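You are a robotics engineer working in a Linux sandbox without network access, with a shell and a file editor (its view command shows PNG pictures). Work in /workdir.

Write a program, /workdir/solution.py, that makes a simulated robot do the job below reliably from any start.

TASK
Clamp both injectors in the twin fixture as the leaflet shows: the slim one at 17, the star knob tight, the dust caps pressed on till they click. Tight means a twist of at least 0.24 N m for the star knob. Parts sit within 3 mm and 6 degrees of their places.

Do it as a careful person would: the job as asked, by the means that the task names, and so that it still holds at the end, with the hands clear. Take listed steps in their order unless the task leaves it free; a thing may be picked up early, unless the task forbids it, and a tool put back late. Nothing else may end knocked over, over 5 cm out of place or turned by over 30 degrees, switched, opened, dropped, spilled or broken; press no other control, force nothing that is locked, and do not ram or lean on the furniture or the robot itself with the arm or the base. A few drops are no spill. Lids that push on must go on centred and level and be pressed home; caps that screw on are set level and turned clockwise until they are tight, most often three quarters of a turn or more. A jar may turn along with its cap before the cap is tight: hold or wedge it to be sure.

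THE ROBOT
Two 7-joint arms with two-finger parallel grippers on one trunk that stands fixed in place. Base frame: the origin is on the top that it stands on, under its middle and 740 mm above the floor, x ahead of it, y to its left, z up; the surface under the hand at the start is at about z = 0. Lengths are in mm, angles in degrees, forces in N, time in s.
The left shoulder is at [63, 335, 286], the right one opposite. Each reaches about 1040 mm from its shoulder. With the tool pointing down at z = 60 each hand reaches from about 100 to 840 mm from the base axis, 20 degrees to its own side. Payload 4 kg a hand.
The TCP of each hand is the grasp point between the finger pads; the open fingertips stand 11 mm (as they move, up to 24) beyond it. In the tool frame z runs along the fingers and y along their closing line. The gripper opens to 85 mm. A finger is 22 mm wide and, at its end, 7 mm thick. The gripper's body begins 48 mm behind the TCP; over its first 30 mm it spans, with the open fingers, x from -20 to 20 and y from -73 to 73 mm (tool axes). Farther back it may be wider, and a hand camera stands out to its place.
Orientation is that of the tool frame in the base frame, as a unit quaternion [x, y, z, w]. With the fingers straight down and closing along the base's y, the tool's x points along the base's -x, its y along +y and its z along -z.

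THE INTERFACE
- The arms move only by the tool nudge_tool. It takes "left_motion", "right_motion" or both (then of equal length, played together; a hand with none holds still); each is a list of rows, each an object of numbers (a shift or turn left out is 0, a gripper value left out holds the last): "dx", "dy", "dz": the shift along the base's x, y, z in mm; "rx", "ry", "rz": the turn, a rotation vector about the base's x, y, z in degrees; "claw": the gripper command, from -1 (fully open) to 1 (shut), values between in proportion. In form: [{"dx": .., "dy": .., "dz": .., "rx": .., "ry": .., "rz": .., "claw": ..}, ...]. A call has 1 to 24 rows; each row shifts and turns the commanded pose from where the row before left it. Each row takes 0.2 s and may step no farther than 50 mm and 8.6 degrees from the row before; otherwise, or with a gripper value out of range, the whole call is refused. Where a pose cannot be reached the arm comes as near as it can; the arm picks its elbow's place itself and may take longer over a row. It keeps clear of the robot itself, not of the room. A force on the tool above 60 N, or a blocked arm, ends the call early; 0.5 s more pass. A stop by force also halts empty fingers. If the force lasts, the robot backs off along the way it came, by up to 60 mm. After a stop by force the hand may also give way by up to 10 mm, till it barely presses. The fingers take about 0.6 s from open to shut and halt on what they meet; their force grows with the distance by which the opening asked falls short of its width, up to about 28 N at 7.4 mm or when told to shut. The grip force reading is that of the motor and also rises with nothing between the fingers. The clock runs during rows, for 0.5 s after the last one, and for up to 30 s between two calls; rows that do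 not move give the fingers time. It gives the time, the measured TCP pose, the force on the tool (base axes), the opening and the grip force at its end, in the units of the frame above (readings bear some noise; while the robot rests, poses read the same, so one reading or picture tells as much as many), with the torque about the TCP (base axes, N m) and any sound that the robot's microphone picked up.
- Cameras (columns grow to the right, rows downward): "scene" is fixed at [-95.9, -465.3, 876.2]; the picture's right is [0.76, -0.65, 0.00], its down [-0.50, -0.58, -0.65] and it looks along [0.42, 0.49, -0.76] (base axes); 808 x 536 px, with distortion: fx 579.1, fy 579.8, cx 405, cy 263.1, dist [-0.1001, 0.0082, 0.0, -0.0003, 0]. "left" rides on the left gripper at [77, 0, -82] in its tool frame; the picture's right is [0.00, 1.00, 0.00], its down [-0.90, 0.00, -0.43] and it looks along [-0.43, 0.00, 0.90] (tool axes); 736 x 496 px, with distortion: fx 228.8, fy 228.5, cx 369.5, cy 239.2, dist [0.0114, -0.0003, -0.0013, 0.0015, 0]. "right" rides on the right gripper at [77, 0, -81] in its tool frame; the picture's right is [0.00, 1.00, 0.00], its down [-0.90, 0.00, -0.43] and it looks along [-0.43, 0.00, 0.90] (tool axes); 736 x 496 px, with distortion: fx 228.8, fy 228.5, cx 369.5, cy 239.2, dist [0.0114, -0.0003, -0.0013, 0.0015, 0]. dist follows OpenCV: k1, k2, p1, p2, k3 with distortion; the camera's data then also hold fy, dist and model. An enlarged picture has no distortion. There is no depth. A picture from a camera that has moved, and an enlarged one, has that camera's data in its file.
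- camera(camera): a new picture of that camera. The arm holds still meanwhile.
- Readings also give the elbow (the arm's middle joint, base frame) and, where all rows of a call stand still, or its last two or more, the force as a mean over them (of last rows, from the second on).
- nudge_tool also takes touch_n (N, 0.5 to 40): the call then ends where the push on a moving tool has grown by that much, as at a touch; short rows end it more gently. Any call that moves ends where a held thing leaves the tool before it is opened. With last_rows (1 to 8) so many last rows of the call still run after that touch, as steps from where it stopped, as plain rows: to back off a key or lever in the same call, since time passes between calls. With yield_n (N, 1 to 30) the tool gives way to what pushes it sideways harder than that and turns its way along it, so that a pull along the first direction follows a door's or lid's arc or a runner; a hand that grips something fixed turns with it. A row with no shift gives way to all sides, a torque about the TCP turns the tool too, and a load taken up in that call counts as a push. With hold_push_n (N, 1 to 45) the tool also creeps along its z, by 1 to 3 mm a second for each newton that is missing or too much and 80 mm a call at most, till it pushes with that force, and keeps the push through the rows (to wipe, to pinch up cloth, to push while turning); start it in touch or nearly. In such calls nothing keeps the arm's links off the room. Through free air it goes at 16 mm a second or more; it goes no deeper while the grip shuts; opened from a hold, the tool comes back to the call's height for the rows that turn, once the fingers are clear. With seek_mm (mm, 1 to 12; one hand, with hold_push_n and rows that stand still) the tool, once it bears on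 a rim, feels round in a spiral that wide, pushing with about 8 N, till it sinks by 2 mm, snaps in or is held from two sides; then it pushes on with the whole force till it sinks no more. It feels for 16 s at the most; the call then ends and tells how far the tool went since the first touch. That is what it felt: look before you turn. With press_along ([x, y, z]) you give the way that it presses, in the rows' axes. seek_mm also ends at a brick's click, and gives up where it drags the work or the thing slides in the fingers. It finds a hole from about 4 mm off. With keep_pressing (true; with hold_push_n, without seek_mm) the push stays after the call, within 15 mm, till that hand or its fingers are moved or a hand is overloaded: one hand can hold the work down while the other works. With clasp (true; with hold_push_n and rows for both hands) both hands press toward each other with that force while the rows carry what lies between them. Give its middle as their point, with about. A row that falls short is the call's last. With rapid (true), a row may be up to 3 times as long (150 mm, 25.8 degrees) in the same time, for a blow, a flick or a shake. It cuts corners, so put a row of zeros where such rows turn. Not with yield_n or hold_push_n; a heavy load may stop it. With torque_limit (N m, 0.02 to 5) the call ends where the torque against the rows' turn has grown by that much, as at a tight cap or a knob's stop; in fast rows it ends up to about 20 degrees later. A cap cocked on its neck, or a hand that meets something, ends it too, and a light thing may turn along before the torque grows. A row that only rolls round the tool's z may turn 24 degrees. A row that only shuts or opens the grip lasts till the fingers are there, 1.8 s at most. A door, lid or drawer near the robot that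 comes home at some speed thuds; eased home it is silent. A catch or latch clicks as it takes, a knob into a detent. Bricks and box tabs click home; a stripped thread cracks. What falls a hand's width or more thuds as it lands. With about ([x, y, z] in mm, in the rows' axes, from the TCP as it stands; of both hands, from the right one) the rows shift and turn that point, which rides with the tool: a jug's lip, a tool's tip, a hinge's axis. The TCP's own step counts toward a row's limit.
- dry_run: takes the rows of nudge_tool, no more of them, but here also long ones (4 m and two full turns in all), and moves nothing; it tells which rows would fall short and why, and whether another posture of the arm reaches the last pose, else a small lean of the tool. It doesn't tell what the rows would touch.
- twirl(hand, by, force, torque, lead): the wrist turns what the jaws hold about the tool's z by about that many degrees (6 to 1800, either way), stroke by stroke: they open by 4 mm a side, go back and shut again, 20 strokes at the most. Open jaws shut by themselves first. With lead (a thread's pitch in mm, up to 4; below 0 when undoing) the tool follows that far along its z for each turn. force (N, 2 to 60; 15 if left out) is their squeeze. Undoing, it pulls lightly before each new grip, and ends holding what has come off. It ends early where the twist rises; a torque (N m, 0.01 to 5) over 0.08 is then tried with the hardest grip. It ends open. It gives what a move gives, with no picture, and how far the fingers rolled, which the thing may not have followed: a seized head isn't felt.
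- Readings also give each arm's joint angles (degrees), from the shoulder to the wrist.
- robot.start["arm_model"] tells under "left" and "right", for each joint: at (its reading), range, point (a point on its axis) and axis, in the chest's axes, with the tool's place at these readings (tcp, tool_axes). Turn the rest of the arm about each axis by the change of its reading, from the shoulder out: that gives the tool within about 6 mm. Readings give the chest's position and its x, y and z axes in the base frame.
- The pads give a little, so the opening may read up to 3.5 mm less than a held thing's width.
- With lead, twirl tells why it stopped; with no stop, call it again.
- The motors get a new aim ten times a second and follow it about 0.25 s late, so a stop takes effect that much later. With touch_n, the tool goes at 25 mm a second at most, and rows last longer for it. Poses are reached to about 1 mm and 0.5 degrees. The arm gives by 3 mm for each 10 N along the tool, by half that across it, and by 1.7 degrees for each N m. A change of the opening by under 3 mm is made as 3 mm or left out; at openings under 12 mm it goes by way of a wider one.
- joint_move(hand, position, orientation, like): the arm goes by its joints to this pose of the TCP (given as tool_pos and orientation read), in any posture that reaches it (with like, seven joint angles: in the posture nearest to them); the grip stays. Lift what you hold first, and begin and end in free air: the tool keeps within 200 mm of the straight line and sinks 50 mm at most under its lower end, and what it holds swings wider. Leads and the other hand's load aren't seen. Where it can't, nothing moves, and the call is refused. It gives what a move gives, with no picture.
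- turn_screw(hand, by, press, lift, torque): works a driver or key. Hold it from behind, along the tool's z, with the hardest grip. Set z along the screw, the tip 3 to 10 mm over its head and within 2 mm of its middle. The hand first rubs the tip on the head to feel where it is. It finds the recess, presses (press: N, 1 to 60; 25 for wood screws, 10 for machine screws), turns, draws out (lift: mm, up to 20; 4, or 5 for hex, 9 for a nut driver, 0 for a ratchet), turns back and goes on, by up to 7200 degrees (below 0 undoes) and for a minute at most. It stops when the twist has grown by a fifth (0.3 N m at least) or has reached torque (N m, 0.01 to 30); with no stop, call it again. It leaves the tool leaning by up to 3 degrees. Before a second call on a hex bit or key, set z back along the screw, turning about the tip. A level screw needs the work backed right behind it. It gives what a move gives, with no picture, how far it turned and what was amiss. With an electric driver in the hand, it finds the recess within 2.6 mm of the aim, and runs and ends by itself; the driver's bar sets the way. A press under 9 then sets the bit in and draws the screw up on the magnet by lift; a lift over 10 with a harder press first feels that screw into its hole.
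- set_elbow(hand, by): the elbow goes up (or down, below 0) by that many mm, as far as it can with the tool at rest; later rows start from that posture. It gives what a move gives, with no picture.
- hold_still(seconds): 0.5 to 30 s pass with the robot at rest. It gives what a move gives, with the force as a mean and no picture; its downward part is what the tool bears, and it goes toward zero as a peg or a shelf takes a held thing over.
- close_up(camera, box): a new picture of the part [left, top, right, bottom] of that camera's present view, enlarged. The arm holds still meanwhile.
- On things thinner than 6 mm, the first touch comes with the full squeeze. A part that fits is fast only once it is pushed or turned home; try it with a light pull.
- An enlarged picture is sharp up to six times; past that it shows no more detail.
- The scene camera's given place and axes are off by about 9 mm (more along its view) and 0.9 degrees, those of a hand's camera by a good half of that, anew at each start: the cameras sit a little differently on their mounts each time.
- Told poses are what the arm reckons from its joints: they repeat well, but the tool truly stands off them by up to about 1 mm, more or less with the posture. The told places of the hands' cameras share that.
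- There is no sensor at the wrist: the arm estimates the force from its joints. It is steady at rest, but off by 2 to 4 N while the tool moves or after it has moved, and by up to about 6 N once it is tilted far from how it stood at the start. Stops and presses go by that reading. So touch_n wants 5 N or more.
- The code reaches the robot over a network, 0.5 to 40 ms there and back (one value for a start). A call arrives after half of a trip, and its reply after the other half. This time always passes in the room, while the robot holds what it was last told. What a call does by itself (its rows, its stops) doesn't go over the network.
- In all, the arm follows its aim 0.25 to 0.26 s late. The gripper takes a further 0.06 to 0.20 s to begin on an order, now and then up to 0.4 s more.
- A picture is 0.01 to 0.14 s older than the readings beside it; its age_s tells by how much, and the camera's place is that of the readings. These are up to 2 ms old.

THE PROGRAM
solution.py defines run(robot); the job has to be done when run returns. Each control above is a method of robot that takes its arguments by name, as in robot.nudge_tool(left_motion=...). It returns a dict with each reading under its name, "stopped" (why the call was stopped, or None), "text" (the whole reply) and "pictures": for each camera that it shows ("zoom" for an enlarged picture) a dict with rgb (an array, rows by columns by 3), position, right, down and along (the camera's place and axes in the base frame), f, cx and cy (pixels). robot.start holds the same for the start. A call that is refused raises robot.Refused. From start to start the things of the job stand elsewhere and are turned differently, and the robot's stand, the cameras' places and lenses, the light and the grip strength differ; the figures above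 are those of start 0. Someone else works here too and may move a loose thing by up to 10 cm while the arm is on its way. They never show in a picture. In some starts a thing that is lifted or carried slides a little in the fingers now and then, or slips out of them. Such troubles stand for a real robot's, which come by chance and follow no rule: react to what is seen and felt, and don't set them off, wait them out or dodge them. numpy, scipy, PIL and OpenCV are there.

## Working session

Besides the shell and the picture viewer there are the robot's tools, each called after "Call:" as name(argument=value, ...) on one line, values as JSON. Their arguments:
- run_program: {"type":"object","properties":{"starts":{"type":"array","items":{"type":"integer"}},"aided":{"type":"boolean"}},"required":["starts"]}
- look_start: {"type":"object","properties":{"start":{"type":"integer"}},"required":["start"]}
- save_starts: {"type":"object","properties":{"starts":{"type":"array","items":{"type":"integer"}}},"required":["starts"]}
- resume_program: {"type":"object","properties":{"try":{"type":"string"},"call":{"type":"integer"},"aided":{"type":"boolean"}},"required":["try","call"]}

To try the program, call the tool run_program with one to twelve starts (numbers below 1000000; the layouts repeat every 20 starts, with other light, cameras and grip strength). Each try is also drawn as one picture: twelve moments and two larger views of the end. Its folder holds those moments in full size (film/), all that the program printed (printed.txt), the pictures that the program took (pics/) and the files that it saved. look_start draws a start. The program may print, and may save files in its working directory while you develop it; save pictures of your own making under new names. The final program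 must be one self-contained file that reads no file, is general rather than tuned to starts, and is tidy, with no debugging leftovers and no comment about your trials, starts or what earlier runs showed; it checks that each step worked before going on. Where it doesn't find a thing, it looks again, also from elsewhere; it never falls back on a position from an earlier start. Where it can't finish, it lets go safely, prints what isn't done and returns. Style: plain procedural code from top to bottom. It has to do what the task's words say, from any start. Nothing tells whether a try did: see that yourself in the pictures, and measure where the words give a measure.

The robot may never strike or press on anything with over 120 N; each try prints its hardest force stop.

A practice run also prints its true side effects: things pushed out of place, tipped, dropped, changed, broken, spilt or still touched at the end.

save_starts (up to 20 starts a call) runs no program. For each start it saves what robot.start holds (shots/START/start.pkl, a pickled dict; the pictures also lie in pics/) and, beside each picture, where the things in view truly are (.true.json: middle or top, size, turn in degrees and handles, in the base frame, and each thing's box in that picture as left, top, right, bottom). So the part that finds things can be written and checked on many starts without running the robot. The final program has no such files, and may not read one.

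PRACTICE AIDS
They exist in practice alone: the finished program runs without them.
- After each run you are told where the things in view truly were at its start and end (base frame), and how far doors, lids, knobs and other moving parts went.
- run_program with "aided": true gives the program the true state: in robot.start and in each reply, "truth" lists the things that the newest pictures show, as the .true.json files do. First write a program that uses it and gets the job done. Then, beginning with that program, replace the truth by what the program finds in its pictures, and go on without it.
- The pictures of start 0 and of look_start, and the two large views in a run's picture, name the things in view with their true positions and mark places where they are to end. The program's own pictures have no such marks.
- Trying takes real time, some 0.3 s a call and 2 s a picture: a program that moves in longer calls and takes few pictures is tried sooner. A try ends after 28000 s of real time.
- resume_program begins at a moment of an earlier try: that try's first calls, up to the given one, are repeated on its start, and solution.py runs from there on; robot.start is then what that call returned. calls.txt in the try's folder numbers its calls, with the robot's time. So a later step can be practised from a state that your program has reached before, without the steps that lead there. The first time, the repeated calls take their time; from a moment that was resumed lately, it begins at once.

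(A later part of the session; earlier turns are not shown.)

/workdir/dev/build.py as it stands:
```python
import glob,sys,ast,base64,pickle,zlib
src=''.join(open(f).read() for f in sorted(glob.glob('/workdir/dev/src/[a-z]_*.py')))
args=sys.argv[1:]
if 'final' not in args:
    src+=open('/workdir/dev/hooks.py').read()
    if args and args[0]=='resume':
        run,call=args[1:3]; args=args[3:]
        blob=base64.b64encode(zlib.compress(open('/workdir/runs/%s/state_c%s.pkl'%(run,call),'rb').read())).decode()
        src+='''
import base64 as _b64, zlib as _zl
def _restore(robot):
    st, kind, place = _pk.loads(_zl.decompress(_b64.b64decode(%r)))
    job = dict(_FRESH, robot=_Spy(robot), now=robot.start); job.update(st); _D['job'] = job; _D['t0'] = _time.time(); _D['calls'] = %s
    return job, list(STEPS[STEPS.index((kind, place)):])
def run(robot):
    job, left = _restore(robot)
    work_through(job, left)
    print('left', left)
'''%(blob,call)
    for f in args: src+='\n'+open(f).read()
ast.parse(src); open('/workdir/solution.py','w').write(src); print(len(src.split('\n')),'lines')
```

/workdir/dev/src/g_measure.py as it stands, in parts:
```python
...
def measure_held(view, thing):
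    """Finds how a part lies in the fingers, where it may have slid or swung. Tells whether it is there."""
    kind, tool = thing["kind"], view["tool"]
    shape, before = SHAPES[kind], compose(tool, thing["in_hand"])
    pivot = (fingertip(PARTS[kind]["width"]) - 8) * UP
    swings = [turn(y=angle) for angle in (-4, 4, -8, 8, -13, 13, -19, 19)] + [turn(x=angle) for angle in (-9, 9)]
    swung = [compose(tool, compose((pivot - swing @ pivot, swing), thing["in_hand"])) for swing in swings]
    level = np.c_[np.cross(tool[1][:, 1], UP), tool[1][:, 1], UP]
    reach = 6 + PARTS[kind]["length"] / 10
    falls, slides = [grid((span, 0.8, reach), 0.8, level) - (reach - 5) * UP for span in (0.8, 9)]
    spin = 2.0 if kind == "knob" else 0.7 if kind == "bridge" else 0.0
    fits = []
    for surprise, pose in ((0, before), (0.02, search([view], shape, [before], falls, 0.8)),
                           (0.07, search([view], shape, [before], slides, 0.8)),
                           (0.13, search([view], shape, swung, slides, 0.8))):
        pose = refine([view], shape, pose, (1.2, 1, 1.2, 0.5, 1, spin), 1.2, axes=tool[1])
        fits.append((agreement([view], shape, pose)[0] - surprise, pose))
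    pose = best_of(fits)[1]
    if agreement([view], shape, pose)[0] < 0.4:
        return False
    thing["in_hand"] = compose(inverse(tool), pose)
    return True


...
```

Call:
run_program(starts=[44,48,51], aided=true)

```text
start 44: the program ran to its end; ended at 843 s after 388 calls; force stops 0; side effects: none; picture: runs/018_start44/film.png
truly, at the start (base frame, mm): spray chamber middle [450.0, 82.0, 30.0], turned -132.0 degrees; nozzle seat ring middle [355.0, 552.0, 5.0], turned -27.0 degrees; narrow clamping sleeve middle [125.0, 169.0, 16.0], turned 146.0 degrees; slim injector middle [327.0, 484.0, 64.0], turned -86.0 degrees; spray chamber middle [151.0, 369.0, 30.0], turned 7.0 degrees; nozzle seat ring middle [258.0, 340.0, 5.0], turned 29.0 degrees; wide clamping sleeve middle [87.0, 3.0, 16.0], turned -147.0 degrees; thick injector middle [332.0, 416.0, 64.0], turned -86.0 degrees; clamp bridge middle [450.0, -34.0, 18.0], turned -95.0 degrees; clamp washer middle [336.0, 34.0, 14.0], turned -61.0 degrees; inlet dust cap middle [276.0, -15.0, 8.0], turned 57.0 degrees; inlet dust cap middle [433.0, -144.0, 8.0], turned 19.0 degrees; star knob middle [323.0, -96.0, 15.0], turned 76.0 degrees; clamp rest middle [450.0, -34.0, 7.0], turned -95.0 degrees; washer perch middle [336.0, 34.0, 6.0], turned -61.0 degrees; injector rack middle [330.0, 448.0, 26.0], turned -86.0 degrees
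truly, at the end (base frame, mm): spray chamber middle [335.0, 247.0, 44.0], turned -67.0 degrees; nozzle seat ring middle [335.0, 247.0, 48.0], turned -28.0 degrees; narrow clamping sleeve middle [335.0, 247.0, 70.0], turned -51.0 degrees; slim injector middle [335.0, 247.0, 95.0], turned 141.0 degrees; spray chamber middle [335.0, 143.0, 44.0], turned -44.0 degrees; nozzle seat ring middle [335.0, 143.0, 48.0], turned -6.0 degrees; wide clamping sleeve middle [335.0, 143.0, 70.0], turned 81.0 degrees; thick injector middle [335.0, 142.0, 95.0], turned -160.0 degrees; clamp bridge middle [335.0, 195.0, 128.0], turned -90.0 degrees; clamp washer middle [335.0, 195.0, 135.0], turned -143.0 degrees; inlet dust cap middle [335.0, 142.0, 149.0], turned -13.0 degrees; inlet dust cap middle [335.0, 247.0, 149.0], turned 39.0 degrees; star knob middle [335.0, 195.0, 152.0], turned 133.0 degrees; washer perch middle [336.0, 34.0, 6.0], turned -61.0 degrees; clamp rest middle [450.0, -34.0, 7.0], turned -95.0 degrees; injector fixture leaflet middle [607.0, 229.0, 133.0], turned -88.0 degrees
Not done: []

start 48: the program ran to its end; ended at 814 s after 371 calls; force stops 0; side effects: none; picture: runs/018_start48/film.png
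truly, at the start (base frame, mm): spray chamber middle [146.0, -52.0, 30.0], turned 166.0 degrees; nozzle seat ring middle [185.0, 211.0, 5.0], turned -27.0 degrees; narrow clamping sleeve middle [177.0, 66.0, 16.0], turned -158.0 degrees; slim injector middle [391.0, 247.0, 64.0], turned -68.0 degrees; spray chamber middle [413.0, -9.0, 30.0], turned 4.0 degrees; nozzle seat ring middle [219.0, 267.0, 5.0], turned 68.0 degrees; wide clamping sleeve middle [190.0, -195.0, 16.0], turned 96.0 degrees; thick injector middle [417.0, 185.0, 64.0], turned -68.0 degrees; clamp bridge middle [413.0, -238.0, 18.0], turned -73.0 degrees; clamp washer middle [278.0, -185.0, 14.0], turned -81.0 degrees; inlet dust cap middle [108.0, -397.0, 8.0], turned 15.0 degrees; inlet dust cap middle [242.0, -326.0, 8.0], turned 89.0 degrees; star knob middle [284.0, -247.0, 15.0], turned 91.0 degrees; injector fixture leaflet middle [579.0, 45.0, 133.0], turned -90.0 degrees; clamp rest middle [413.0, -238.0, 7.0], turned -73.0 degrees; washer perch middle [278.0, -185.0, 6.0], turned -81.0 degrees
truly, at the end (base frame, mm): spray chamber middle [285.0, -7.0, 44.0], turned -81.0 degrees; nozzle seat ring middle [285.0, 97.0, 48.0], turned 94.0 degrees; narrow clamping sleeve middle [285.0, 97.0, 70.0], turned 82.0 degrees; slim injector middle [285.0, 97.0, 95.0], turned -89.0 degrees; spray chamber middle [285.0, 97.0, 44.0], turned 26.0 degrees; nozzle seat ring middle [286.0, -7.0, 48.0], turned -179.0 degrees; wide clamping sleeve middle [286.0, -7.0, 70.0], turned -174.0 degrees; thick injector middle [286.0, -7.0, 95.0], turned -90.0 degrees; clamp bridge middle [285.0, 45.0, 128.0], turned 90.0 degrees; clamp washer middle [285.0, 45.0, 135.0], turned -140.0 degrees; inlet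 dust cap middle [286.0, -7.0, 149.0], turned 36.0 degrees; inlet dust cap middle [285.0, 97.0, 149.0], turned 90.0 degrees; star knob middle [285.0, 45.0, 152.0], turned 139.0 degrees; washer perch middle [278.0, -185.0, 6.0], turned -81.0 degrees; injector rack middle [405.0, 215.0, 26.0], turned -68.0 degrees; injector fixture leaflet middle [579.0, 45.0, 133.0], turned -90.0 degrees
Not done: []

start 51: the program ran to its end; ended at 745 s after 336 calls; force stops 0; side effects: none; picture: runs/018_start51/film.png
truly, at the start (base frame, mm): spray chamber middle [480.0, 317.0, 30.0], turned -67.0 degrees; nozzle seat ring middle [394.0, 617.0, 5.0], turned 38.0 degrees; narrow clamping sleeve middle [145.0, -10.0, 16.0], turned 174.0 degrees; slim injector middle [403.0, 477.0, 64.0], turned -87.0 degrees; spray chamber middle [158.0, 291.0, 30.0], turned -169.0 degrees; nozzle seat ring middle [549.0, 466.0, 5.0], turned 39.0 degrees; wide clamping sleeve middle [484.0, 104.0, 16.0], turned 162.0 degrees; thick injector middle [407.0, 410.0, 64.0], turned -87.0 degrees; clamp bridge middle [449.0, -102.0, 18.0], turned -91.0 degrees; clamp washer middle [442.0, 27.0, 14.0], turned -95.0 degrees; inlet dust cap middle [193.0, -198.0, 8.0], turned 49.0 degrees; inlet dust cap middle [208.0, -158.0, 8.0], turned 6.0 degrees; star knob middle [199.0, -17.0, 15.0], turned 6.0 degrees; washer perch middle [442.0, 27.0, 6.0], turned -95.0 degrees; clamp rest middle [449.0, -102.0, 7.0], turned -91.0 degrees; injector fixture leaflet middle [629.0, 195.0, 133.0], turned -90.0 degrees
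truly, at the end (base frame, mm): spray chamber middle [335.0, 247.0, 44.0], turned -38.0 degrees; nozzle seat ring middle [335.0, 143.0, 48.0], turned 32.0 degrees; narrow clamping sleeve middle [335.0, 246.0, 70.0], turned 120.0 degrees; slim injector middle [335.0, 246.0, 95.0], turned -110.0 degrees; spray chamber middle [335.0, 143.0, 44.0], turned 139.0 degrees; nozzle seat ring middle [335.0, 246.0, 48.0], turned 54.0 degrees; wide clamping sleeve middle [335.0, 143.0, 70.0], turned -139.0 degrees; thick injector middle [335.0, 142.0, 95.0], turned -86.0 degrees; clamp bridge middle [335.0, 194.0, 128.0], turned -90.0 degrees; clamp washer middle [335.0, 195.0, 135.0], turned 168.0 degrees; inlet dust cap middle [335.0, 142.0, 149.0], turned 140.0 degrees; inlet dust cap middle [335.0, 246.0, 149.0], turned 66.0 degrees; star knob middle [335.0, 195.0, 152.0], turned 36.0 degrees; washer perch middle [442.0, 27.0, 6.0], turned -95.0 degrees; injector fixture leaflet middle [629.0, 195.0, 133.0], turned -90.0 degrees; clamp rest middle [449.0, -102.0, 7.0], turned -91.0 degrees
Not done: []
```

```bash
cd /workdir && python3 dev/sm.py 018; ls runs/018_start44 | grep -v '^v\|^state\|^ih' ; tail -5 runs/018_start44/calls.txt | cut -c1-200
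```

```text
018_start44 842.6
  c76 chamber -52: <dry_run plan_carry ['right hand would fall short: row 10 (row 10: the arm would meet the other arm; short by 47.0 mm and 0.0 degrees; another posture of the arm reaches the last pose)']
  c129 ring -52: standing v35 ring False (0.0, 0) [252.9 335.69 -0.66] lean 0.0 Terr [17.9 -68.3 -0.7] tilt 0 pick_up
  c130 ring -52: pick False w 42.0 0.1 [67, 69, -28, 32, 26, 82, 98]
  c135 ring -52: standing v36 ring False (0.0, 0) [257.8 351.87 -0.68] lean 0.0 Terr [22.8 -52.1 -0.7] tilt 0 pick_up
  c135 ring -52: LOSE ring [257. 340. 4.] g
  c135 ring -52: pick False w 42.0 0.0 [73, 67, -2, 32, 2, 81, -124]
  c143 ring -52: examine v39 ring [233. 404. 4.] 0.9 [234.41 404.55 4.87] lean 0.0 Terr [-0.6 0.6 -0.1] tilt 0 cpu 0.5
  c143 ring -52: find_lost v37 ring left (array([234., 405., -0.]), 0.0, None)
  c144 ring -52: plan (left, cost, 29, pick, [271, 35, 28, 205, -17, 0], lift, 0, end, [280, 73, 29, 277, -17, 0], (TO, [234.0, 582.0, 0.0], 0.0)) cpu 0.7
  c161 ring -52: set_down [234. 582. 0.] 0.0
  c198 narrow sleeve 52: held v49 True (0.48, 222) slid [7.55 0.59 11.93] rot [-0.07 0.12 0.] Terr [0.2 5.1 2.9] tilt 1 w 34.0
  c200 narrow sleeve 52: held v50 True (0.88, 228) slid [-3.55 -0.75 5.12] rot [0.77 -0.86 -0.] Terr [1.2 -0.1 -0.4] tilt 2 w 34.0
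  c208 wide sleeve -52: plan (left, cost, 88, pick, [362, -65, 36, 245, -23, 0], lift, 0, end, [344, -55, 90, 106, -23, 0], None) cpu 0.6
  c225 wide sleeve -52: push {'touch_n': 14.0} False foot 56.4 xy [0.39 -0.77] F [0.4, 1.4, -0.1] w 33.5
  c227 wide sleeve -52: held v55 True (0.82, 225) slid [1.45 0.26 2.43] rot [-0.12 -0.11 -0.] Terr [1.5 0.2 -0.8] tilt 0 w 33.5
018_start48 813.6
  c321 cap 52: push {'touch_n': 14.0} True foot 139.9 xy [-0.16 0.09] F [-1.4, 7.1, 11.6] w 18.2
  c328 cap -52: plan (right, cost, 42, pick, [269, -51, 28, 181, -35, 0], lift, 0, end, [274, 47, 29, 153, -35, 0], (TO, [72.0, -192.0, 0.0], 0.0)) cpu 0.8
  c345 cap -52: set_down [72. -192. 0.] 0.0
018_start51 744.6
  c118 ring 52: seated v33 True (0.84, 72) [-1.03 0.98 -2.59] 0.2 Terr [0.3 2.6 -3.1] tilt 0
  c247 washer 0: plan (right, cost, 88, pick, [524, 43, 32, 302, 0, 0], lift, 0, end, [593, 62, 160, 188, 0, 0], None) cpu 0.8
bearings.pkl
calls.txt
film
film.png
fits.pkl
log.txt
lost_v037.pkl
pics
printed.txt
solution.py
384 837.9 s nudge_tool
385 839.8 s nudge_tool
386 841.3 s nudge_tool
387 842.6 s nudge_tool
388 842.6 s close_up
```

```bash
cd /workdir && sed -i 's|reach = 6 + PARTS\[kind\]\["length"\] / 10|reach = 8 + PARTS[kind]["length"] / 8|' dev/src/g_measure.py && python3 dev/build.py dev/drop.py
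```

```text
1831 lines
```

Call:
run_program(starts=[60,61,62,63,64,65], aided=true)

```text
start 60: the program ran to its end; ended at 3428 s after 639 calls; force stops 0; side effects: none; picture: runs/019_start60/film.png
truly, at the start (base frame, mm): spray chamber middle [438.0, -52.0, 30.0], turned -85.0 degrees; nozzle seat ring middle [200.0, 387.0, 5.0], turned 33.0 degrees; narrow clamping sleeve middle [171.0, -96.0, 16.0], turned 132.0 degrees; slim injector middle [301.0, 367.0, 64.0], turned -80.0 degrees; spray chamber middle [446.0, 49.0, 30.0], turned -136.0 degrees; nozzle seat ring middle [416.0, 148.0, 5.0], turned 167.0 degrees; wide clamping sleeve middle [235.0, -213.0, 16.0], turned -107.0 degrees; thick injector middle [313.0, 300.0, 64.0], turned -80.0 degrees; clamp bridge middle [462.0, -222.0, 18.0], turned -79.0 degrees; clamp washer middle [361.0, -135.0, 14.0], turned -87.0 degrees; inlet dust cap middle [293.0, -279.0, 8.0], turned -136.0 degrees; inlet dust cap middle [319.0, -210.0, 8.0], turned -126.0 degrees; star knob middle [378.0, -209.0, 15.0], turned 141.0 degrees; clamp rest middle [462.0, -222.0, 7.0], turned -79.0 degrees; injector fixture leaflet middle [624.0, 45.0, 133.0], turned -89.0 degrees; washer perch middle [361.0, -135.0, 6.0], turned -87.0 degrees
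truly, at the end (base frame, mm): spray chamber middle [335.0, -7.0, 44.0], turned 22.0 degrees; nozzle seat ring middle [335.0, -6.0, 48.0], turned 139.0 degrees; narrow clamping sleeve middle [335.0, 97.0, 70.0], turned -105.0 degrees; slim injector middle [336.0, 97.0, 95.0], turned -130.0 degrees; spray chamber middle [335.0, 97.0, 44.0], turned -116.0 degrees; nozzle seat ring middle [335.0, 97.0, 48.0], turned 79.0 degrees; wide clamping sleeve middle [335.0, -6.0, 70.0], turned 131.0 degrees; thick injector middle [120.0, 325.0, 11.0], turned 165.0 degrees; clamp bridge middle [462.0, -222.0, 18.0], turned -79.0 degrees; clamp washer middle [361.0, -135.0, 14.0], turned -87.0 degrees; inlet dust cap middle [293.0, -279.0, 8.0], turned -136.0 degrees; inlet dust cap middle [319.0, -210.0, 8.0], turned -126.0 degrees; star knob middle [378.0, -209.0, 15.0], turned 141.0 degrees; injector rack middle [307.0, 332.0, 26.0], turned -80.0 degrees; injector fixture leaflet middle [624.0, 45.0, 133.0], turned -89.0 degrees; spacer collar middle [275.0, -555.0, 5.0], turned -90.0 degrees
Not done: [('thick injector', -52.0), ('bridge', 0.0), ('washer', 0.0), ('knob', 0.0), ('cap', 52.0), ('cap', -52.0)]

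start 61: the program ran to its end; ended at 650 s after 362 calls; force stops 0; side effects: none; picture: runs/019_start61/film.png
truly, at the start (base frame, mm): spray chamber middle [481.0, 71.0, 30.0], turned -99.0 degrees; nozzle seat ring middle [411.0, 239.0, 5.0], turned 33.0 degrees; narrow clamping sleeve middle [210.0, 254.0, 16.0], turned 109.0 degrees; slim injector middle [383.0, 460.0, 64.0], turned -68.0 degrees; spray chamber middle [493.0, 368.0, 30.0], turned 166.0 degrees; nozzle seat ring middle [195.0, 559.0, 5.0], turned -114.0 degrees; wide clamping sleeve middle [216.0, -254.0, 16.0], turned 109.0 degrees; thick injector middle [408.0, 397.0, 64.0], turned -68.0 degrees; clamp bridge middle [468.0, -56.0, 18.0], turned -98.0 degrees; clamp washer middle [394.0, -36.0, 14.0], turned -102.0 degrees; inlet dust cap middle [224.0, -119.0, 8.0], turned 130.0 degrees; inlet dust cap middle [333.0, -113.0, 8.0], turned -114.0 degrees; star knob middle [364.0, -166.0, 15.0], turned -48.0 degrees; injector fixture leaflet middle [628.0, 153.0, 133.0], turned -90.0 degrees; washer perch middle [394.0, -36.0, 6.0], turned -102.0 degrees; injector rack middle [396.0, 427.0, 26.0], turned -68.0 degrees
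truly, at the end (base frame, mm): spray chamber middle [335.0, 93.0, 44.0], turned 49.0 degrees; nozzle seat ring middle [335.0, 93.0, 48.0], turned -8.0 degrees; narrow clamping sleeve middle [335.0, 197.0, 70.0], turned -130.0 degrees; slim injector middle [336.0, 196.0, 95.0], turned -95.0 degrees; spray chamber middle [335.0, 197.0, 44.0], turned 138.0 degrees; nozzle seat ring middle [335.0, 197.0, 48.0], turned -34.0 degrees; wide clamping sleeve middle [335.0, 93.0, 70.0], turned 6.0 degrees; thick injector middle [431.0, 161.0, 11.0], turned -1.0 degrees; clamp bridge middle [468.0, -56.0, 18.0], turned -98.0 degrees; clamp washer middle [394.0, -36.0, 14.0], turned -102.0 degrees; inlet dust cap middle [224.0, -119.0, 8.0], turned 130.0 degrees; inlet dust cap middle [333.0, -113.0, 8.0], turned -114.0 degrees; star knob middle [364.0, -166.0, 15.0], turned -48.0 degrees; injector rack middle [396.0, 427.0, 26.0], turned -68.0 degrees; injector fixture leaflet middle [629.0, 153.0, 133.0], turned -90.0 degrees; washer perch middle [394.0, -36.0, 6.0], turned -102.0 degrees
Not done: [('thick injector', -52.0), ('bridge', 0.0), ('washer', 0.0), ('knob', 0.0), ('cap', 52.0), ('cap', -52.0)]

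start 62: the program ran to its end; ended at 958 s after 450 calls; force stops 0; side effects: none; picture: runs/019_start62/film.png
truly, at the start (base frame, mm): spray chamber middle [353.0, 489.0, 30.0], turned -60.0 degrees; nozzle seat ring middle [152.0, 174.0, 5.0], turned -79.0 degrees; narrow clamping sleeve middle [199.0, -57.0, 16.0], turned -142.0 degrees; slim injector middle [400.0, 374.0, 64.0], turned -103.0 degrees; nozzle seat ring middle [421.0, 124.0, 5.0], turned -14.0 degrees; wide clamping sleeve middle [396.0, 41.0, 16.0], turned 8.0 degrees; thick injector middle [385.0, 307.0, 64.0], turned -103.0 degrees; clamp bridge middle [385.0, -113.0, 18.0], turned -98.0 degrees; clamp washer middle [277.0, -69.0, 14.0], turned -60.0 degrees; inlet dust cap middle [239.0, -199.0, 8.0], turned -82.0 degrees; inlet dust cap middle [201.0, -234.0, 8.0], turned 104.0 degrees; star knob middle [370.0, -236.0, 15.0], turned 167.0 degrees; injector fixture leaflet middle [579.0, 95.0, 133.0], turned -90.0 degrees; injector rack middle [392.0, 339.0, 26.0], turned -103.0 degrees; clamp rest middle [385.0, -113.0, 7.0], turned -98.0 degrees; washer perch middle [277.0, -69.0, 6.0], turned -60.0 degrees
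truly, at the end (base frame, mm): spray chamber middle [285.0, 43.0, 44.0], turned -141.0 degrees; narrow clamping sleeve middle [285.0, 147.0, 70.0], turned -23.0 degrees; slim injector middle [285.0, 147.0, 95.0], turned -90.0 degrees; spray chamber middle [285.0, 147.0, 44.0], turned 47.0 degrees; nozzle seat ring middle [285.0, 147.0, 48.0], turned 46.0 degrees; wide clamping sleeve middle [285.0, 43.0, 70.0], turned 18.0 degrees; thick injector middle [285.0, 42.0, 95.0], turned -90.0 degrees; clamp bridge middle [285.0, 95.0, 128.0], turned -90.0 degrees; clamp washer middle [285.0, 95.0, 135.0], turned 159.0 degrees; inlet dust cap middle [285.0, 147.0, 149.0], turned 6.0 degrees; inlet dust cap middle [285.0, 42.0, 149.0], turned -166.0 degrees; star knob middle [285.0, 95.0, 152.0], turned 88.0 degrees; washer perch middle [277.0, -69.0, 6.0], turned -60.0 degrees; clamp rest middle [385.0, -113.0, 7.0], turned -98.0 degrees; injector fixture leaflet middle [579.0, 95.0, 133.0], turned -90.0 degrees; injector rack middle [392.0, 339.0, 26.0], turned -103.0 degrees
Not done: []

start 63: the program ran to its end; ended at 621 s after 321 calls; force stops 0; side effects: none; picture: runs/019_start63/film.png
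truly, at the start (base frame, mm): spray chamber middle [314.0, 163.0, 30.0], turned 78.0 degrees; nozzle seat ring middle [418.0, 315.0, 5.0], turned -123.0 degrees; narrow clamping sleeve middle [105.0, 68.0, 16.0], turned 164.0 degrees; slim injector middle [310.0, 329.0, 64.0], turned -120.0 degrees; spray chamber middle [205.0, 27.0, 30.0], turned -73.0 degrees; nozzle seat ring middle [376.0, 419.0, 5.0], turned 52.0 degrees; wide clamping sleeve middle [420.0, -132.0, 16.0], turned -19.0 degrees; thick injector middle [276.0, 270.0, 64.0], turned -120.0 degrees; clamp bridge middle [463.0, -258.0, 18.0], turned -96.0 degrees; clamp washer middle [386.0, -203.0, 14.0], turned -69.0 degrees; inlet dust cap middle [174.0, -431.0, 8.0], turned 51.0 degrees; inlet dust cap middle [203.0, -263.0, 8.0], turned -116.0 degrees; star knob middle [336.0, -324.0, 15.0], turned -172.0 degrees; washer perch middle [386.0, -203.0, 6.0], turned -69.0 degrees; injector fixture leaflet middle [600.0, 79.0, 133.0], turned -82.0 degrees; injector rack middle [292.0, 298.0, 26.0], turned -120.0 degrees
truly, at the end (base frame, mm): spray chamber middle [335.0, 47.0, 44.0], turned 135.0 degrees; nozzle seat ring middle [418.0, 315.0, 5.0], turned -123.0 degrees; narrow clamping sleeve middle [105.0, 68.0, 16.0], turned 164.0 degrees; slim injector middle [310.0, 329.0, 64.0], turned -120.0 degrees; spray chamber middle [62.0, 7.0, 16.0], turned 18.0 degrees; nozzle seat ring middle [376.0, 419.0, 5.0], turned 52.0 degrees; wide clamping sleeve middle [420.0, -132.0, 16.0], turned -19.0 degrees; thick injector middle [276.0, 270.0, 64.0], turned -120.0 degrees; clamp bridge middle [463.0, -258.0, 18.0], turned -96.0 degrees; clamp washer middle [386.0, -203.0, 14.0], turned -69.0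 degrees; inlet dust cap middle [174.0, -431.0, 8.0], turned 51.0 degrees; inlet dust cap middle [203.0, -263.0, 8.0], turned -116.0 degrees; star knob middle [336.0, -324.0, 15.0], turned -172.0 degrees; spacer collar middle [275.0, -605.0, 5.0], turned -90.0 degrees; thread guard cap middle [350.0, -600.0, 7.0], turned -90.0 degrees; square-bore drive hub middle [305.0, -725.0, 13.0], turned -78.0 degrees
Not done: [('chamber', -52.0), ('ring', 52.0), ('ring', -52.0), ('narrow sleeve', 52.0), ('wide sleeve', -52.0), ('slim injector', 52.0), ('thick injector', -52.0), ('bridge', 0.0), ('washer', 0.0), ('knob', 0.0), ('cap', 52.0), ('cap', -52.0)]

start 64: the program ran to its end; ended at 1642 s after 468 calls; force stops 0; side effects: none; picture: runs/019_start64/film.png
truly, at the start (base frame, mm): spray chamber middle [450.0, 82.0, 30.0], turned -132.0 degrees; nozzle seat ring middle [355.0, 552.0, 5.0], turned -27.0 degrees; narrow clamping sleeve middle [125.0, 169.0, 16.0], turned 145.0 degrees; slim injector middle [328.0, 484.0, 64.0], turned -86.0 degrees; spray chamber middle [151.0, 369.0, 30.0], turned 7.0 degrees; nozzle seat ring middle [258.0, 340.0, 5.0], turned 29.0 degrees; wide clamping sleeve middle [87.0, 2.0, 16.0], turned -147.0 degrees; thick injector middle [332.0, 416.0, 64.0], turned -86.0 degrees; clamp bridge middle [450.0, -34.0, 18.0], turned -95.0 degrees; clamp washer middle [336.0, 34.0, 14.0], turned -61.0 degrees; inlet dust cap middle [276.0, -15.0, 8.0], turned 57.0 degrees; inlet dust cap middle [433.0, -144.0, 8.0], turned 19.0 degrees; star knob middle [323.0, -97.0, 15.0], turned 76.0 degrees; clamp rest middle [450.0, -34.0, 7.0], turned -95.0 degrees; washer perch middle [336.0, 34.0, 6.0], turned -61.0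 degrees; injector fixture leaflet middle [607.0, 229.0, 133.0], turned -88.0 degrees
truly, at the end (base frame, mm): spray chamber middle [335.0, 143.0, 44.0], turned 90.0 degrees; nozzle seat ring middle [335.0, 143.0, 48.0], turned 53.0 degrees; narrow clamping sleeve middle [336.0, 247.0, 70.0], turned -45.0 degrees; slim injector middle [237.0, 429.0, 11.0], turned 99.0 degrees; spray chamber middle [335.0, 247.0, 44.0], turned 162.0 degrees; nozzle seat ring middle [335.0, 247.0, 48.0], turned 155.0 degrees; wide clamping sleeve middle [335.0, 143.0, 70.0], turned 51.0 degrees; thick injector middle [333.0, 412.0, 64.0], turned -88.0 degrees; clamp bridge middle [450.0, -34.0, 18.0], turned -95.0 degrees; clamp washer middle [285.0, 4.0, 2.0], turned -57.0 degrees; inlet dust cap middle [275.0, -17.0, 8.0], turned 60.0 degrees; inlet dust cap middle [433.0, -144.0, 8.0], turned 19.0 degrees; star knob middle [323.0, -97.0, 15.0], turned 76.0 degrees; injector rack middle [330.0, 448.0, 26.0], turned -86.0 degrees; injector fixture leaflet middle [607.0, 229.0, 133.0], turned -88.0 degrees; square-bore drive hub middle [305.0, -525.0, 13.0], turned -78.0 degrees
Not done: [('slim injector', 52.0), ('thick injector', -52.0), ('bridge', 0.0), ('washer', 0.0), ('knob', 0.0), ('cap', 52.0), ('cap', -52.0)]

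start 65: the program ran to its end; ended at 2078 s after 538 calls; force stops 0; side effects: none; picture: runs/019_start65/film.png
truly, at the start (base frame, mm): spray chamber middle [216.0, 207.0, 30.0], turned 95.0 degrees; nozzle seat ring middle [160.0, 58.0, 5.0], turned 21.0 degrees; narrow clamping sleeve middle [460.0, 59.0, 16.0], turned 165.0 degrees; slim injector middle [437.0, 287.0, 64.0], turned -104.0 degrees; spray chamber middle [338.0, 164.0, 30.0], turned -120.0 degrees; nozzle seat ring middle [453.0, 117.0, 5.0], turned -36.0 degrees; wide clamping sleeve middle [438.0, -71.0, 16.0], turned 14.0 degrees; thick injector middle [421.0, 221.0, 64.0], turned -104.0 degrees; clamp bridge middle [438.0, -225.0, 18.0], turned -100.0 degrees; clamp washer middle [243.0, -114.0, 14.0], turned -96.0 degrees; inlet dust cap middle [181.0, -217.0, 8.0], turned -83.0 degrees; inlet dust cap middle [178.0, -408.0, 8.0], turned 90.0 degrees; star knob middle [290.0, -294.0, 15.0], turned -87.0 degrees; injector rack middle [429.0, 252.0, 26.0], turned -104.0 degrees; injector fixture leaflet middle [618.0, -12.0, 133.0], turned -92.0 degrees; washer perch middle [243.0, -114.0, 6.0], turned -96.0 degrees
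truly, at the end (base frame, mm): spray chamber middle [335.0, -57.0, 44.0], turned 4.0 degrees; nozzle seat ring middle [335.0, -57.0, 48.0], turned 86.0 degrees; narrow clamping sleeve middle [335.0, 47.0, 70.0], turned -135.0 degrees; slim injector middle [437.0, 284.0, 64.0], turned -100.0 degrees; spray chamber middle [335.0, 47.0, 44.0], turned -9.0 degrees; nozzle seat ring middle [335.0, 47.0, 48.0], turned -26.0 degrees; wide clamping sleeve middle [335.0, -58.0, 70.0], turned 140.0 degrees; thick injector middle [421.0, 220.0, 64.0], turned -104.0 degrees; clamp bridge middle [438.0, -225.0, 18.0], turned -100.0 degrees; clamp washer middle [243.0, -114.0, 14.0], turned -96.0 degrees; inlet dust cap middle [181.0, -217.0, 8.0], turned -83.0 degrees; inlet dust cap middle [178.0, -408.0, 8.0], turned 90.0 degrees; star knob middle [290.0, -294.0, 15.0], turned -87.0 degrees; spacer collar middle [275.0, -605.0, 5.0], turned -90.0 degrees; thread guard cap middle [350.0, -600.0, 7.0], turned -90.0 degrees; square-bore drive hub middle [305.0, -725.0, 13.0], turned -78.0 degrees
Not done: [('slim injector', 52.0), ('thick injector', -52.0), ('bridge', 0.0), ('washer', 0.0), ('knob', 0.0), ('cap', 52.0), ('cap', -52.0)]
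```

```bash
cd /workdir && python3 dev/sm.py 019_start60 019_start61 | cut -c1-190 | awk '/examine/{n++; if(n>6 && $0 !~ / 0\.[5-9][0-9]* \[/) next} {print}' | head -120
```

```text
019_start60 3427.3
  c62 chamber 52: <nudge_tool fit_part ['heard: thud']
  c63 chamber 52: FORCED DROP chamber 0.58 [382. 29. 172.]
  c63 chamber 52: LOSE chamber [382. 29. 202.] fit_part
  c69 chamber 52: examine v26 chamber [493. 19. 15.] 0.63 [492.23 20.24 15.78] lean 89.9 Terr [0.2 1.2 -0.2] tilt 90 cpu 15.3
  c69 chamber 52: find_lost v24 chamber right (array([462., 20., 16.]), 89.9, None)
  c89 chamber 52: <nudge_tool glide ['stopped in row 8 (right hand): the held thing left the tool; the commanded pose is now the measured one']
  c89 chamber 52: LOSE chamber [336. 97. 68.] lower_into_seat
  c96 chamber 52: find_lost v30 chamber right (array([336., 98., 13.]), 0.0, 52.0)
  c100 chamber -52: plan (left, cost, 0, pick, [411, -49, 28, 229, 30, 0], lift, 0, end, [464, 20, 29, 60, 30, 0], (TO, [473.0, 360.0, 16.0], 90.0)) cpu 4.1
  c117 chamber -52: set_down [473. 360. 16.] 90.0
  c118 chamber -52: plan (left, cost, 16, pick, [439, -34, 26, 294, 50, 0], lift, 0, end, [332, -9, 40, 59, -40, 0], (TO, [522.0, 438.0, 0.0], 0.0)) cpu 0.7
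  c134 chamber -52: set_down [522. 438. 0.] 0.0
  c176 ring -52: plan (left, cost, 33, pick, [278, 26, 29, 184, -23, 0], lift, 0, end, [276, -49, 29, 159, -23, 0], (TO, [198.0, 240.0, 0.0], 0.0)) cpu 0.6
  c192 ring -52: set_down [198. 240. 0.] 0.0
  c254 wide sleeve -52: held v60 True (0.79, 237) slid [0.18 0.31 2.42] rot [-0.19 -1.49 -0.] Terr [2.2 0.4 -0.6] tilt 2 w 33.7
  c295 thick injector -52: <nudge_tool fit_part ['heard: thud']
  c296 thick injector -52: FORCED DROP thick injector 0.56 [321. 173. 166.]
  c296 thick injector -52: LOSE thick injector [321. 174. 226.] fit_part
  c301 thick injector -52: examine v69 thick injector [120. 325. 6.] 0.45 [119.84 324.7 11.95] lean 88.0 Terr [-0.2 -0.3 0.9] tilt 89 cpu 1.2
  c302 thick injector -52: examine v70 thick injector [-79. 50. 6.] 0.35 [-93.29 62.93 12.22] lean 87.9 Terr [-213.3 -262.1 1.2] tilt 89 cpu 1.1
  c302 thick injector -52: find_lost v68 thick injector left None Terr [201.1 -151.4 49.] tilt 89
  c305 thick injector -52: examine v72 thick injector [112. 288. 7.] 0.42 [123.25 323.56 11.9] lean 88.2 Terr [3.2 -1.4 0.9] tilt 89 cpu 1.1
  c305 thick injector -52: find_lost v71 thick injector left None Terr [201.1 -151.4 49.] tilt 89
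  c308 thick injector -52: examine v74 thick injector [122. 330. 6.] 0.43 [121.12 324.4 12.06] lean 87.9 Terr [1.1 -0.6 1.1] tilt 89 cpu 1.5
  c308 thick injector -52: find_lost v73 thick injector left None Terr [201.1 -151.4 49.] tilt 89
  c311 thick injector -52: examine v76 thick injector [120. 328. 6.] 0.46 [119.43 324.88 12.06] lean 88.0 Terr [-0.6 -0.1 1.1] tilt 89 cpu 1.8
  c345 thick injector -52: find_lost v75 thick injector left None Terr [201.1 -151.4 49.] tilt 89
  c380 thick injector -52: find_lost v111 thick injector left None Terr [201.1 -151.4 49.] tilt 89
  c416 thick injector -52: find_lost v145 thick injector left None Terr [201.1 -151.4 49.] tilt 89
  c419 thick injector -52: examine v181 thick injector [119. 304. 6.] 0.52 [119.11 324.96 11.07] lean 88.7 Terr [-0.9 -0. 0.1] tilt 89 cpu 1.7
  c419 thick injector -52: find_lost v180 thick injector left None Terr [201.1 -151.4 49.] tilt 89
  c423 thick injector -52: find_lost v182 thick injector left None Terr [201.1 -151.4 49.] tilt 89
  c426 thick injector -52: examine v186 thick injector [124. 328. 6.] 0.58 [120.22 325.86 11.81] lean 88.2 Terr [0.2 0.9 0.8] tilt 89 cpu 1.7
  c426 thick injector -52: find_lost v185 thick injector left (array([134., 384., 10.]), 88.2, None)
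  c426 thick injector -52: plan None cpu 0.1
  c426 thick injector -52: LOSE thick injector [120. 326. 12.] g
  c431 thick injector -52: find_lost v187 thick injector left None Terr [0.2 0.9 49.] tilt 89
  c435 thick injector -52: find_lost v191 thick injector left None Terr [0.2 0.9 49.] tilt 89
  c440 thick injector -52: find_lost v194 thick injector left None Terr [0.2 0.9 49.] tilt 89
  c453 thick injector -52: find_lost v198 thick injector left None Terr [0.2 0.9 49.] tilt 89
  c465 thick injector -52: find_lost v210 thick injector left None Terr [0.2 0.9 49.] tilt 89
  c477 thick injector -52: find_lost v221 thick injector left None Terr [0.2 0.9 49.] tilt 89
  c481 thick injector -52: examine v234 thick injector [122. 329. 5.] 0.51 [120.42 325.21 12.18] lean 87.7 Terr [0.4 0.2 1.2] tilt 89 cpu 1.7
  c482 thick injector -52: find_lost v232 thick injector left None Terr [0.2 0.9 49.] tilt 89
  c486 thick injector -52: find_lost v236 thick injector left None Terr [0.2 0.9 49.] tilt 89
  c490 thick injector -52: find_lost v239 thick injector left None Terr [0.2 0.9 49.] tilt 89
  c494 thick injector -52: examine v244 thick injector [119. 304. 7.] 0.55 [118.86 325.53 10.83] lean 89.0 Terr [-1.1 0.5 -0.2] tilt 89 cpu 1.6
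  c494 thick injector -52: find_lost v242 thick injector left (array([134., 384., 10.]), 89.0, None)
  c494 thick injector -52: plan None cpu 0.1
  c494 thick injector -52: LOSE thick injector [119. 326. 11.] g
  c499 thick injector -52: find_lost v245 thick injector left None Terr [-1.1 0.5 49.] tilt 89
  c503 thick injector -52: find_lost v249 thick injector left None Terr [-1.1 0.5 49.] tilt 89
  c507 thick injector -52: find_lost v252 thick injector left None Terr [-1.1 0.5 49.] tilt 89
  c521 thick injector -52: find_lost v255 thick injector left None Terr [-1.1 0.5 49.] tilt 89
  c533 thick injector -52: find_lost v268 thick injector left None Terr [-1.1 0.5 49.] tilt 89
  c545 thick injector -52: find_lost v279 thick injector left None Terr [-1.1 0.5 49.] tilt 89
  c550 thick injector -52: find_lost v290 thick injector left None Terr [-1.1 0.5 49.] tilt 89
  c554 thick injector -52: find_lost v294 thick injector left None Terr [-1.1 0.5 49.] tilt 89
  c558 thick injector -52: find_lost v297 thick injector left None Terr [-1.1 0.5 49.] tilt 89
  c562 thick injector -52: examine v302 thick injector [118. 303. 7.] 0.5 [119.37 324.44 11.67] lean 88.2 Terr [-0.6 -0.6 0.7] tilt 89 cpu 1.3
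  c562 thick injector -52: find_lost v300 thick injector left None Terr [-1.1 0.5 49.] tilt 89
  c569 thick injector -52: examine v305 thick injector [116. 292. 6.] 0.55 [121.82 324.95 11.85] lean 88.1 Terr [1.8 -0. 0.9] tilt 89 cpu 1.6
  c569 thick injector -52: find_lost v303 thick injector right (array([135., 383., 10.]), 88.1, None)
  c569 thick injector -52: plan None cpu 0.1
  c569 thick injector -52: LOSE thick injector [122. 325. 12.] g
  c576 thick injector -52: find_lost v306 thick injector left None Terr [1.8 -0. 49.] tilt 89
  c580 thick injector -52: find_lost v310 thick injector left None Terr [1.8 -0. 49.] tilt 89
  c584 thick injector -52: find_lost v313 thick injector left None Terr [1.8 -0. 49.] tilt 89
  c597 thick injector -52: find_lost v316 thick injector left None Terr [1.8 -0. 49.] tilt 89
  c609 thick injector -52: find_lost v328 thick injector left None Terr [1.8 -0. 49.] tilt 89
  c622 thick injector -52: find_lost v339 thick injector left None Terr [1.8 -0. 49.] tilt 89
  c627 thick injector -52: find_lost v351 thick injector left None Terr [1.8 -0. 49.] tilt 89
  c631 thick injector -52: find_lost v355 thick injector left None Terr [1.8 -0. 49.] tilt 89
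  c635 thick injector -52: find_lost v358 thick injector left None Terr [1.8 -0. 49.] tilt 89
  c639 thick injector -52: examine v363 thick injector [119. 304. 7.] 0.53 [119.84 324.9 11.79] lean 88.1 Terr [-0.2 -0.1 0.8] tilt 89 cpu 1.7
  c639 thick injector -52: find_lost v361 thick injector left (array([134., 383., 10.]), 88.1, None)
  c639 thick injector -52: STEP FAILED thick injector -52.0
019_start61 649.4
  c66 chamber 52: <nudge_tool fit_part ['heard: thud']
  c67 chamber 52: FORCED DROP chamber 0.53 [388. 151. 172.]
  c67 chamber 52: LOSE chamber [388. 151. 202.] fit_part
  c72 chamber 52: examine v25 chamber [499. 339. 15.] 0.65 [496.52 340.25 16.14] lean 89.9 Terr [-0.5 0.2 0.1] tilt 90 cpu 15.9
  c72 chamber 52: find_lost v24 chamber left (array([467., 336., 16.]), 89.9, None)
  c90 chamber -52: plan (left, cost, 0, pick, [354, 0, 29, 188, 15, 0], lift, 0, end, [441, -9, 29, 79, 15, 0], (TO, [478.0, 214.0, 16.0], 90.0)) cpu 4.4
  c104 chamber -52: set_down [478. 214. 16.] 90.0
  c105 chamber -52: plan (left, cost, 17, pick, [496, -49, 26, 299, 50, 0], lift, 0, end, [409, -35, 40, 105, -40, 0], (TO, [468.0, 294.0, 0.0], 0.0)) cpu 0.6
  c122 chamber -52: set_down [468. 294. 0.] 0.0
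  c146 ring 52: standing v41 ring False (0.0, 0) [193.49 557.68 0.52] lean 0.0 Terr [-1.5 -92.3 0.5] tilt 0 pick_up
  c147 ring 52: pick False w 42.1 0.0 [-62, 19, -3, 137, 2, 24, 67]
  c152 ring 52: standing v42 ring False (0.0, 0) [183.64 560.9 0.55] lean 0.0 Terr [-11.4 -89.1 0.5] tilt 0 pick_up
  c152 ring 52: LOSE ring [196. 558. 6.] g
  c152 ring 52: pick False w 42.1 0.2 [-44, 19, 20, 137, -15, 25, -104]
  c158 ring 52: examine v45 ring [196. 648. 3.] 0.94 [195.66 648.49 4.79] lean 0.0 Terr [0.7 -1.5 -0.2] tilt 0 cpu 0.3
  c158 ring 52: find_lost v43 ring left (array([196., 648., -0.]), 0.0, None)
  c172 ring 52: FORCED DROP ring 0.72 [353. 207. 135.]
  c172 ring 52: LOSE ring [353. 207. 140.] fit_part
  c179 ring 52: examine v51 ring [412. 186. 4.] 0.97 [412.33 186.27 4.89] lean 0.0 Terr [0.3 -0.7 -0.1] tilt 0 cpu 2.1
  c179 ring 52: find_lost v48 ring left (array([412., 186., -0.]), 0.0, None)
  c264 wide sleeve -52: FORCED DROP wide sleeve 0.66 [305. 7. 79.]
  c264 wide sleeve -52: LOSE wide sleeve [305. 7. 95.] fit_part
  c269 wide sleeve -52: examine v67 wide sleeve [354. -52. 16.] 0.9 [354.74 -64.69 15.91] lean 180.0 Terr [-0.3 -0.7 -0.1] tilt 180 cpu 5.9
  c269 wide sleeve -52: find_lost v66 wide sleeve left (array([355., -65., 32.]), 180.0, None)
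  c272 wide sleeve -52: plan (right, cost, 39, pick, [601, 48, 27, 192, -41, 0], lift, 0, end, [257, -35, 23, 305, 62, 0], (TO, [270.0, -208.0, 13.0], 77.0)) cpu 1.8
  c288 wide sleeve -52: set_down [270. -208. 13.] 77.0
  c347 thick injector -52: <nudge_tool fit_part ['heard: thud']
  c348 thick injector -52: FORCED DROP thick injector 0.57 [367. 234. 191.]
  c348 thick injector -52: LOSE thick injector [368. 234. 251.] fit_part
  c353 thick injector -52: standing v82 thick injector True (0.77, 0) [334.8 195.27 35.73] lean 0.4 Terr [-95.9 34.5 84.7] tilt 89 find_lost
  c353 thick injector -52: find_lost v81 thick injector left (array([335., 195., 36.]), 0.4, None)
  c353 thick injector -52: plan None cpu 1.0
  c353 thick injector -52: LOSE thick injector [335. 195. 96.] g
  c356 thick injector -52: standing v84 thick injector True (0.79, 0) [334.48 195.58 35.64] lean 0.4 Terr [-96.1 34.7 84.6] tilt 89 find_lost
  c356 thick injector -52: find_lost v83 thick injector left (array([334., 196., 36.]), 0.4, None)
  c356 thick injector -52: plan None cpu 0.9
  c356 thick injector -52: LOSE thick injector [335. 196. 96.] g
  c359 thick injector -52: standing v86 thick injector True (0.8, 0) [334.97 196.18 35.73] lean 0.3 Terr [-95.8 35.1 84.7] tilt 89 find_lost
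  c359 thick injector -52: find_lost v85 thick injector left (array([335., 196., 36.]), 0.3, None)
  c359 thick injector -52: plan None cpu 1.0
  c359 thick injector -52: LOSE thick injector [335. 196. 96.] g
```

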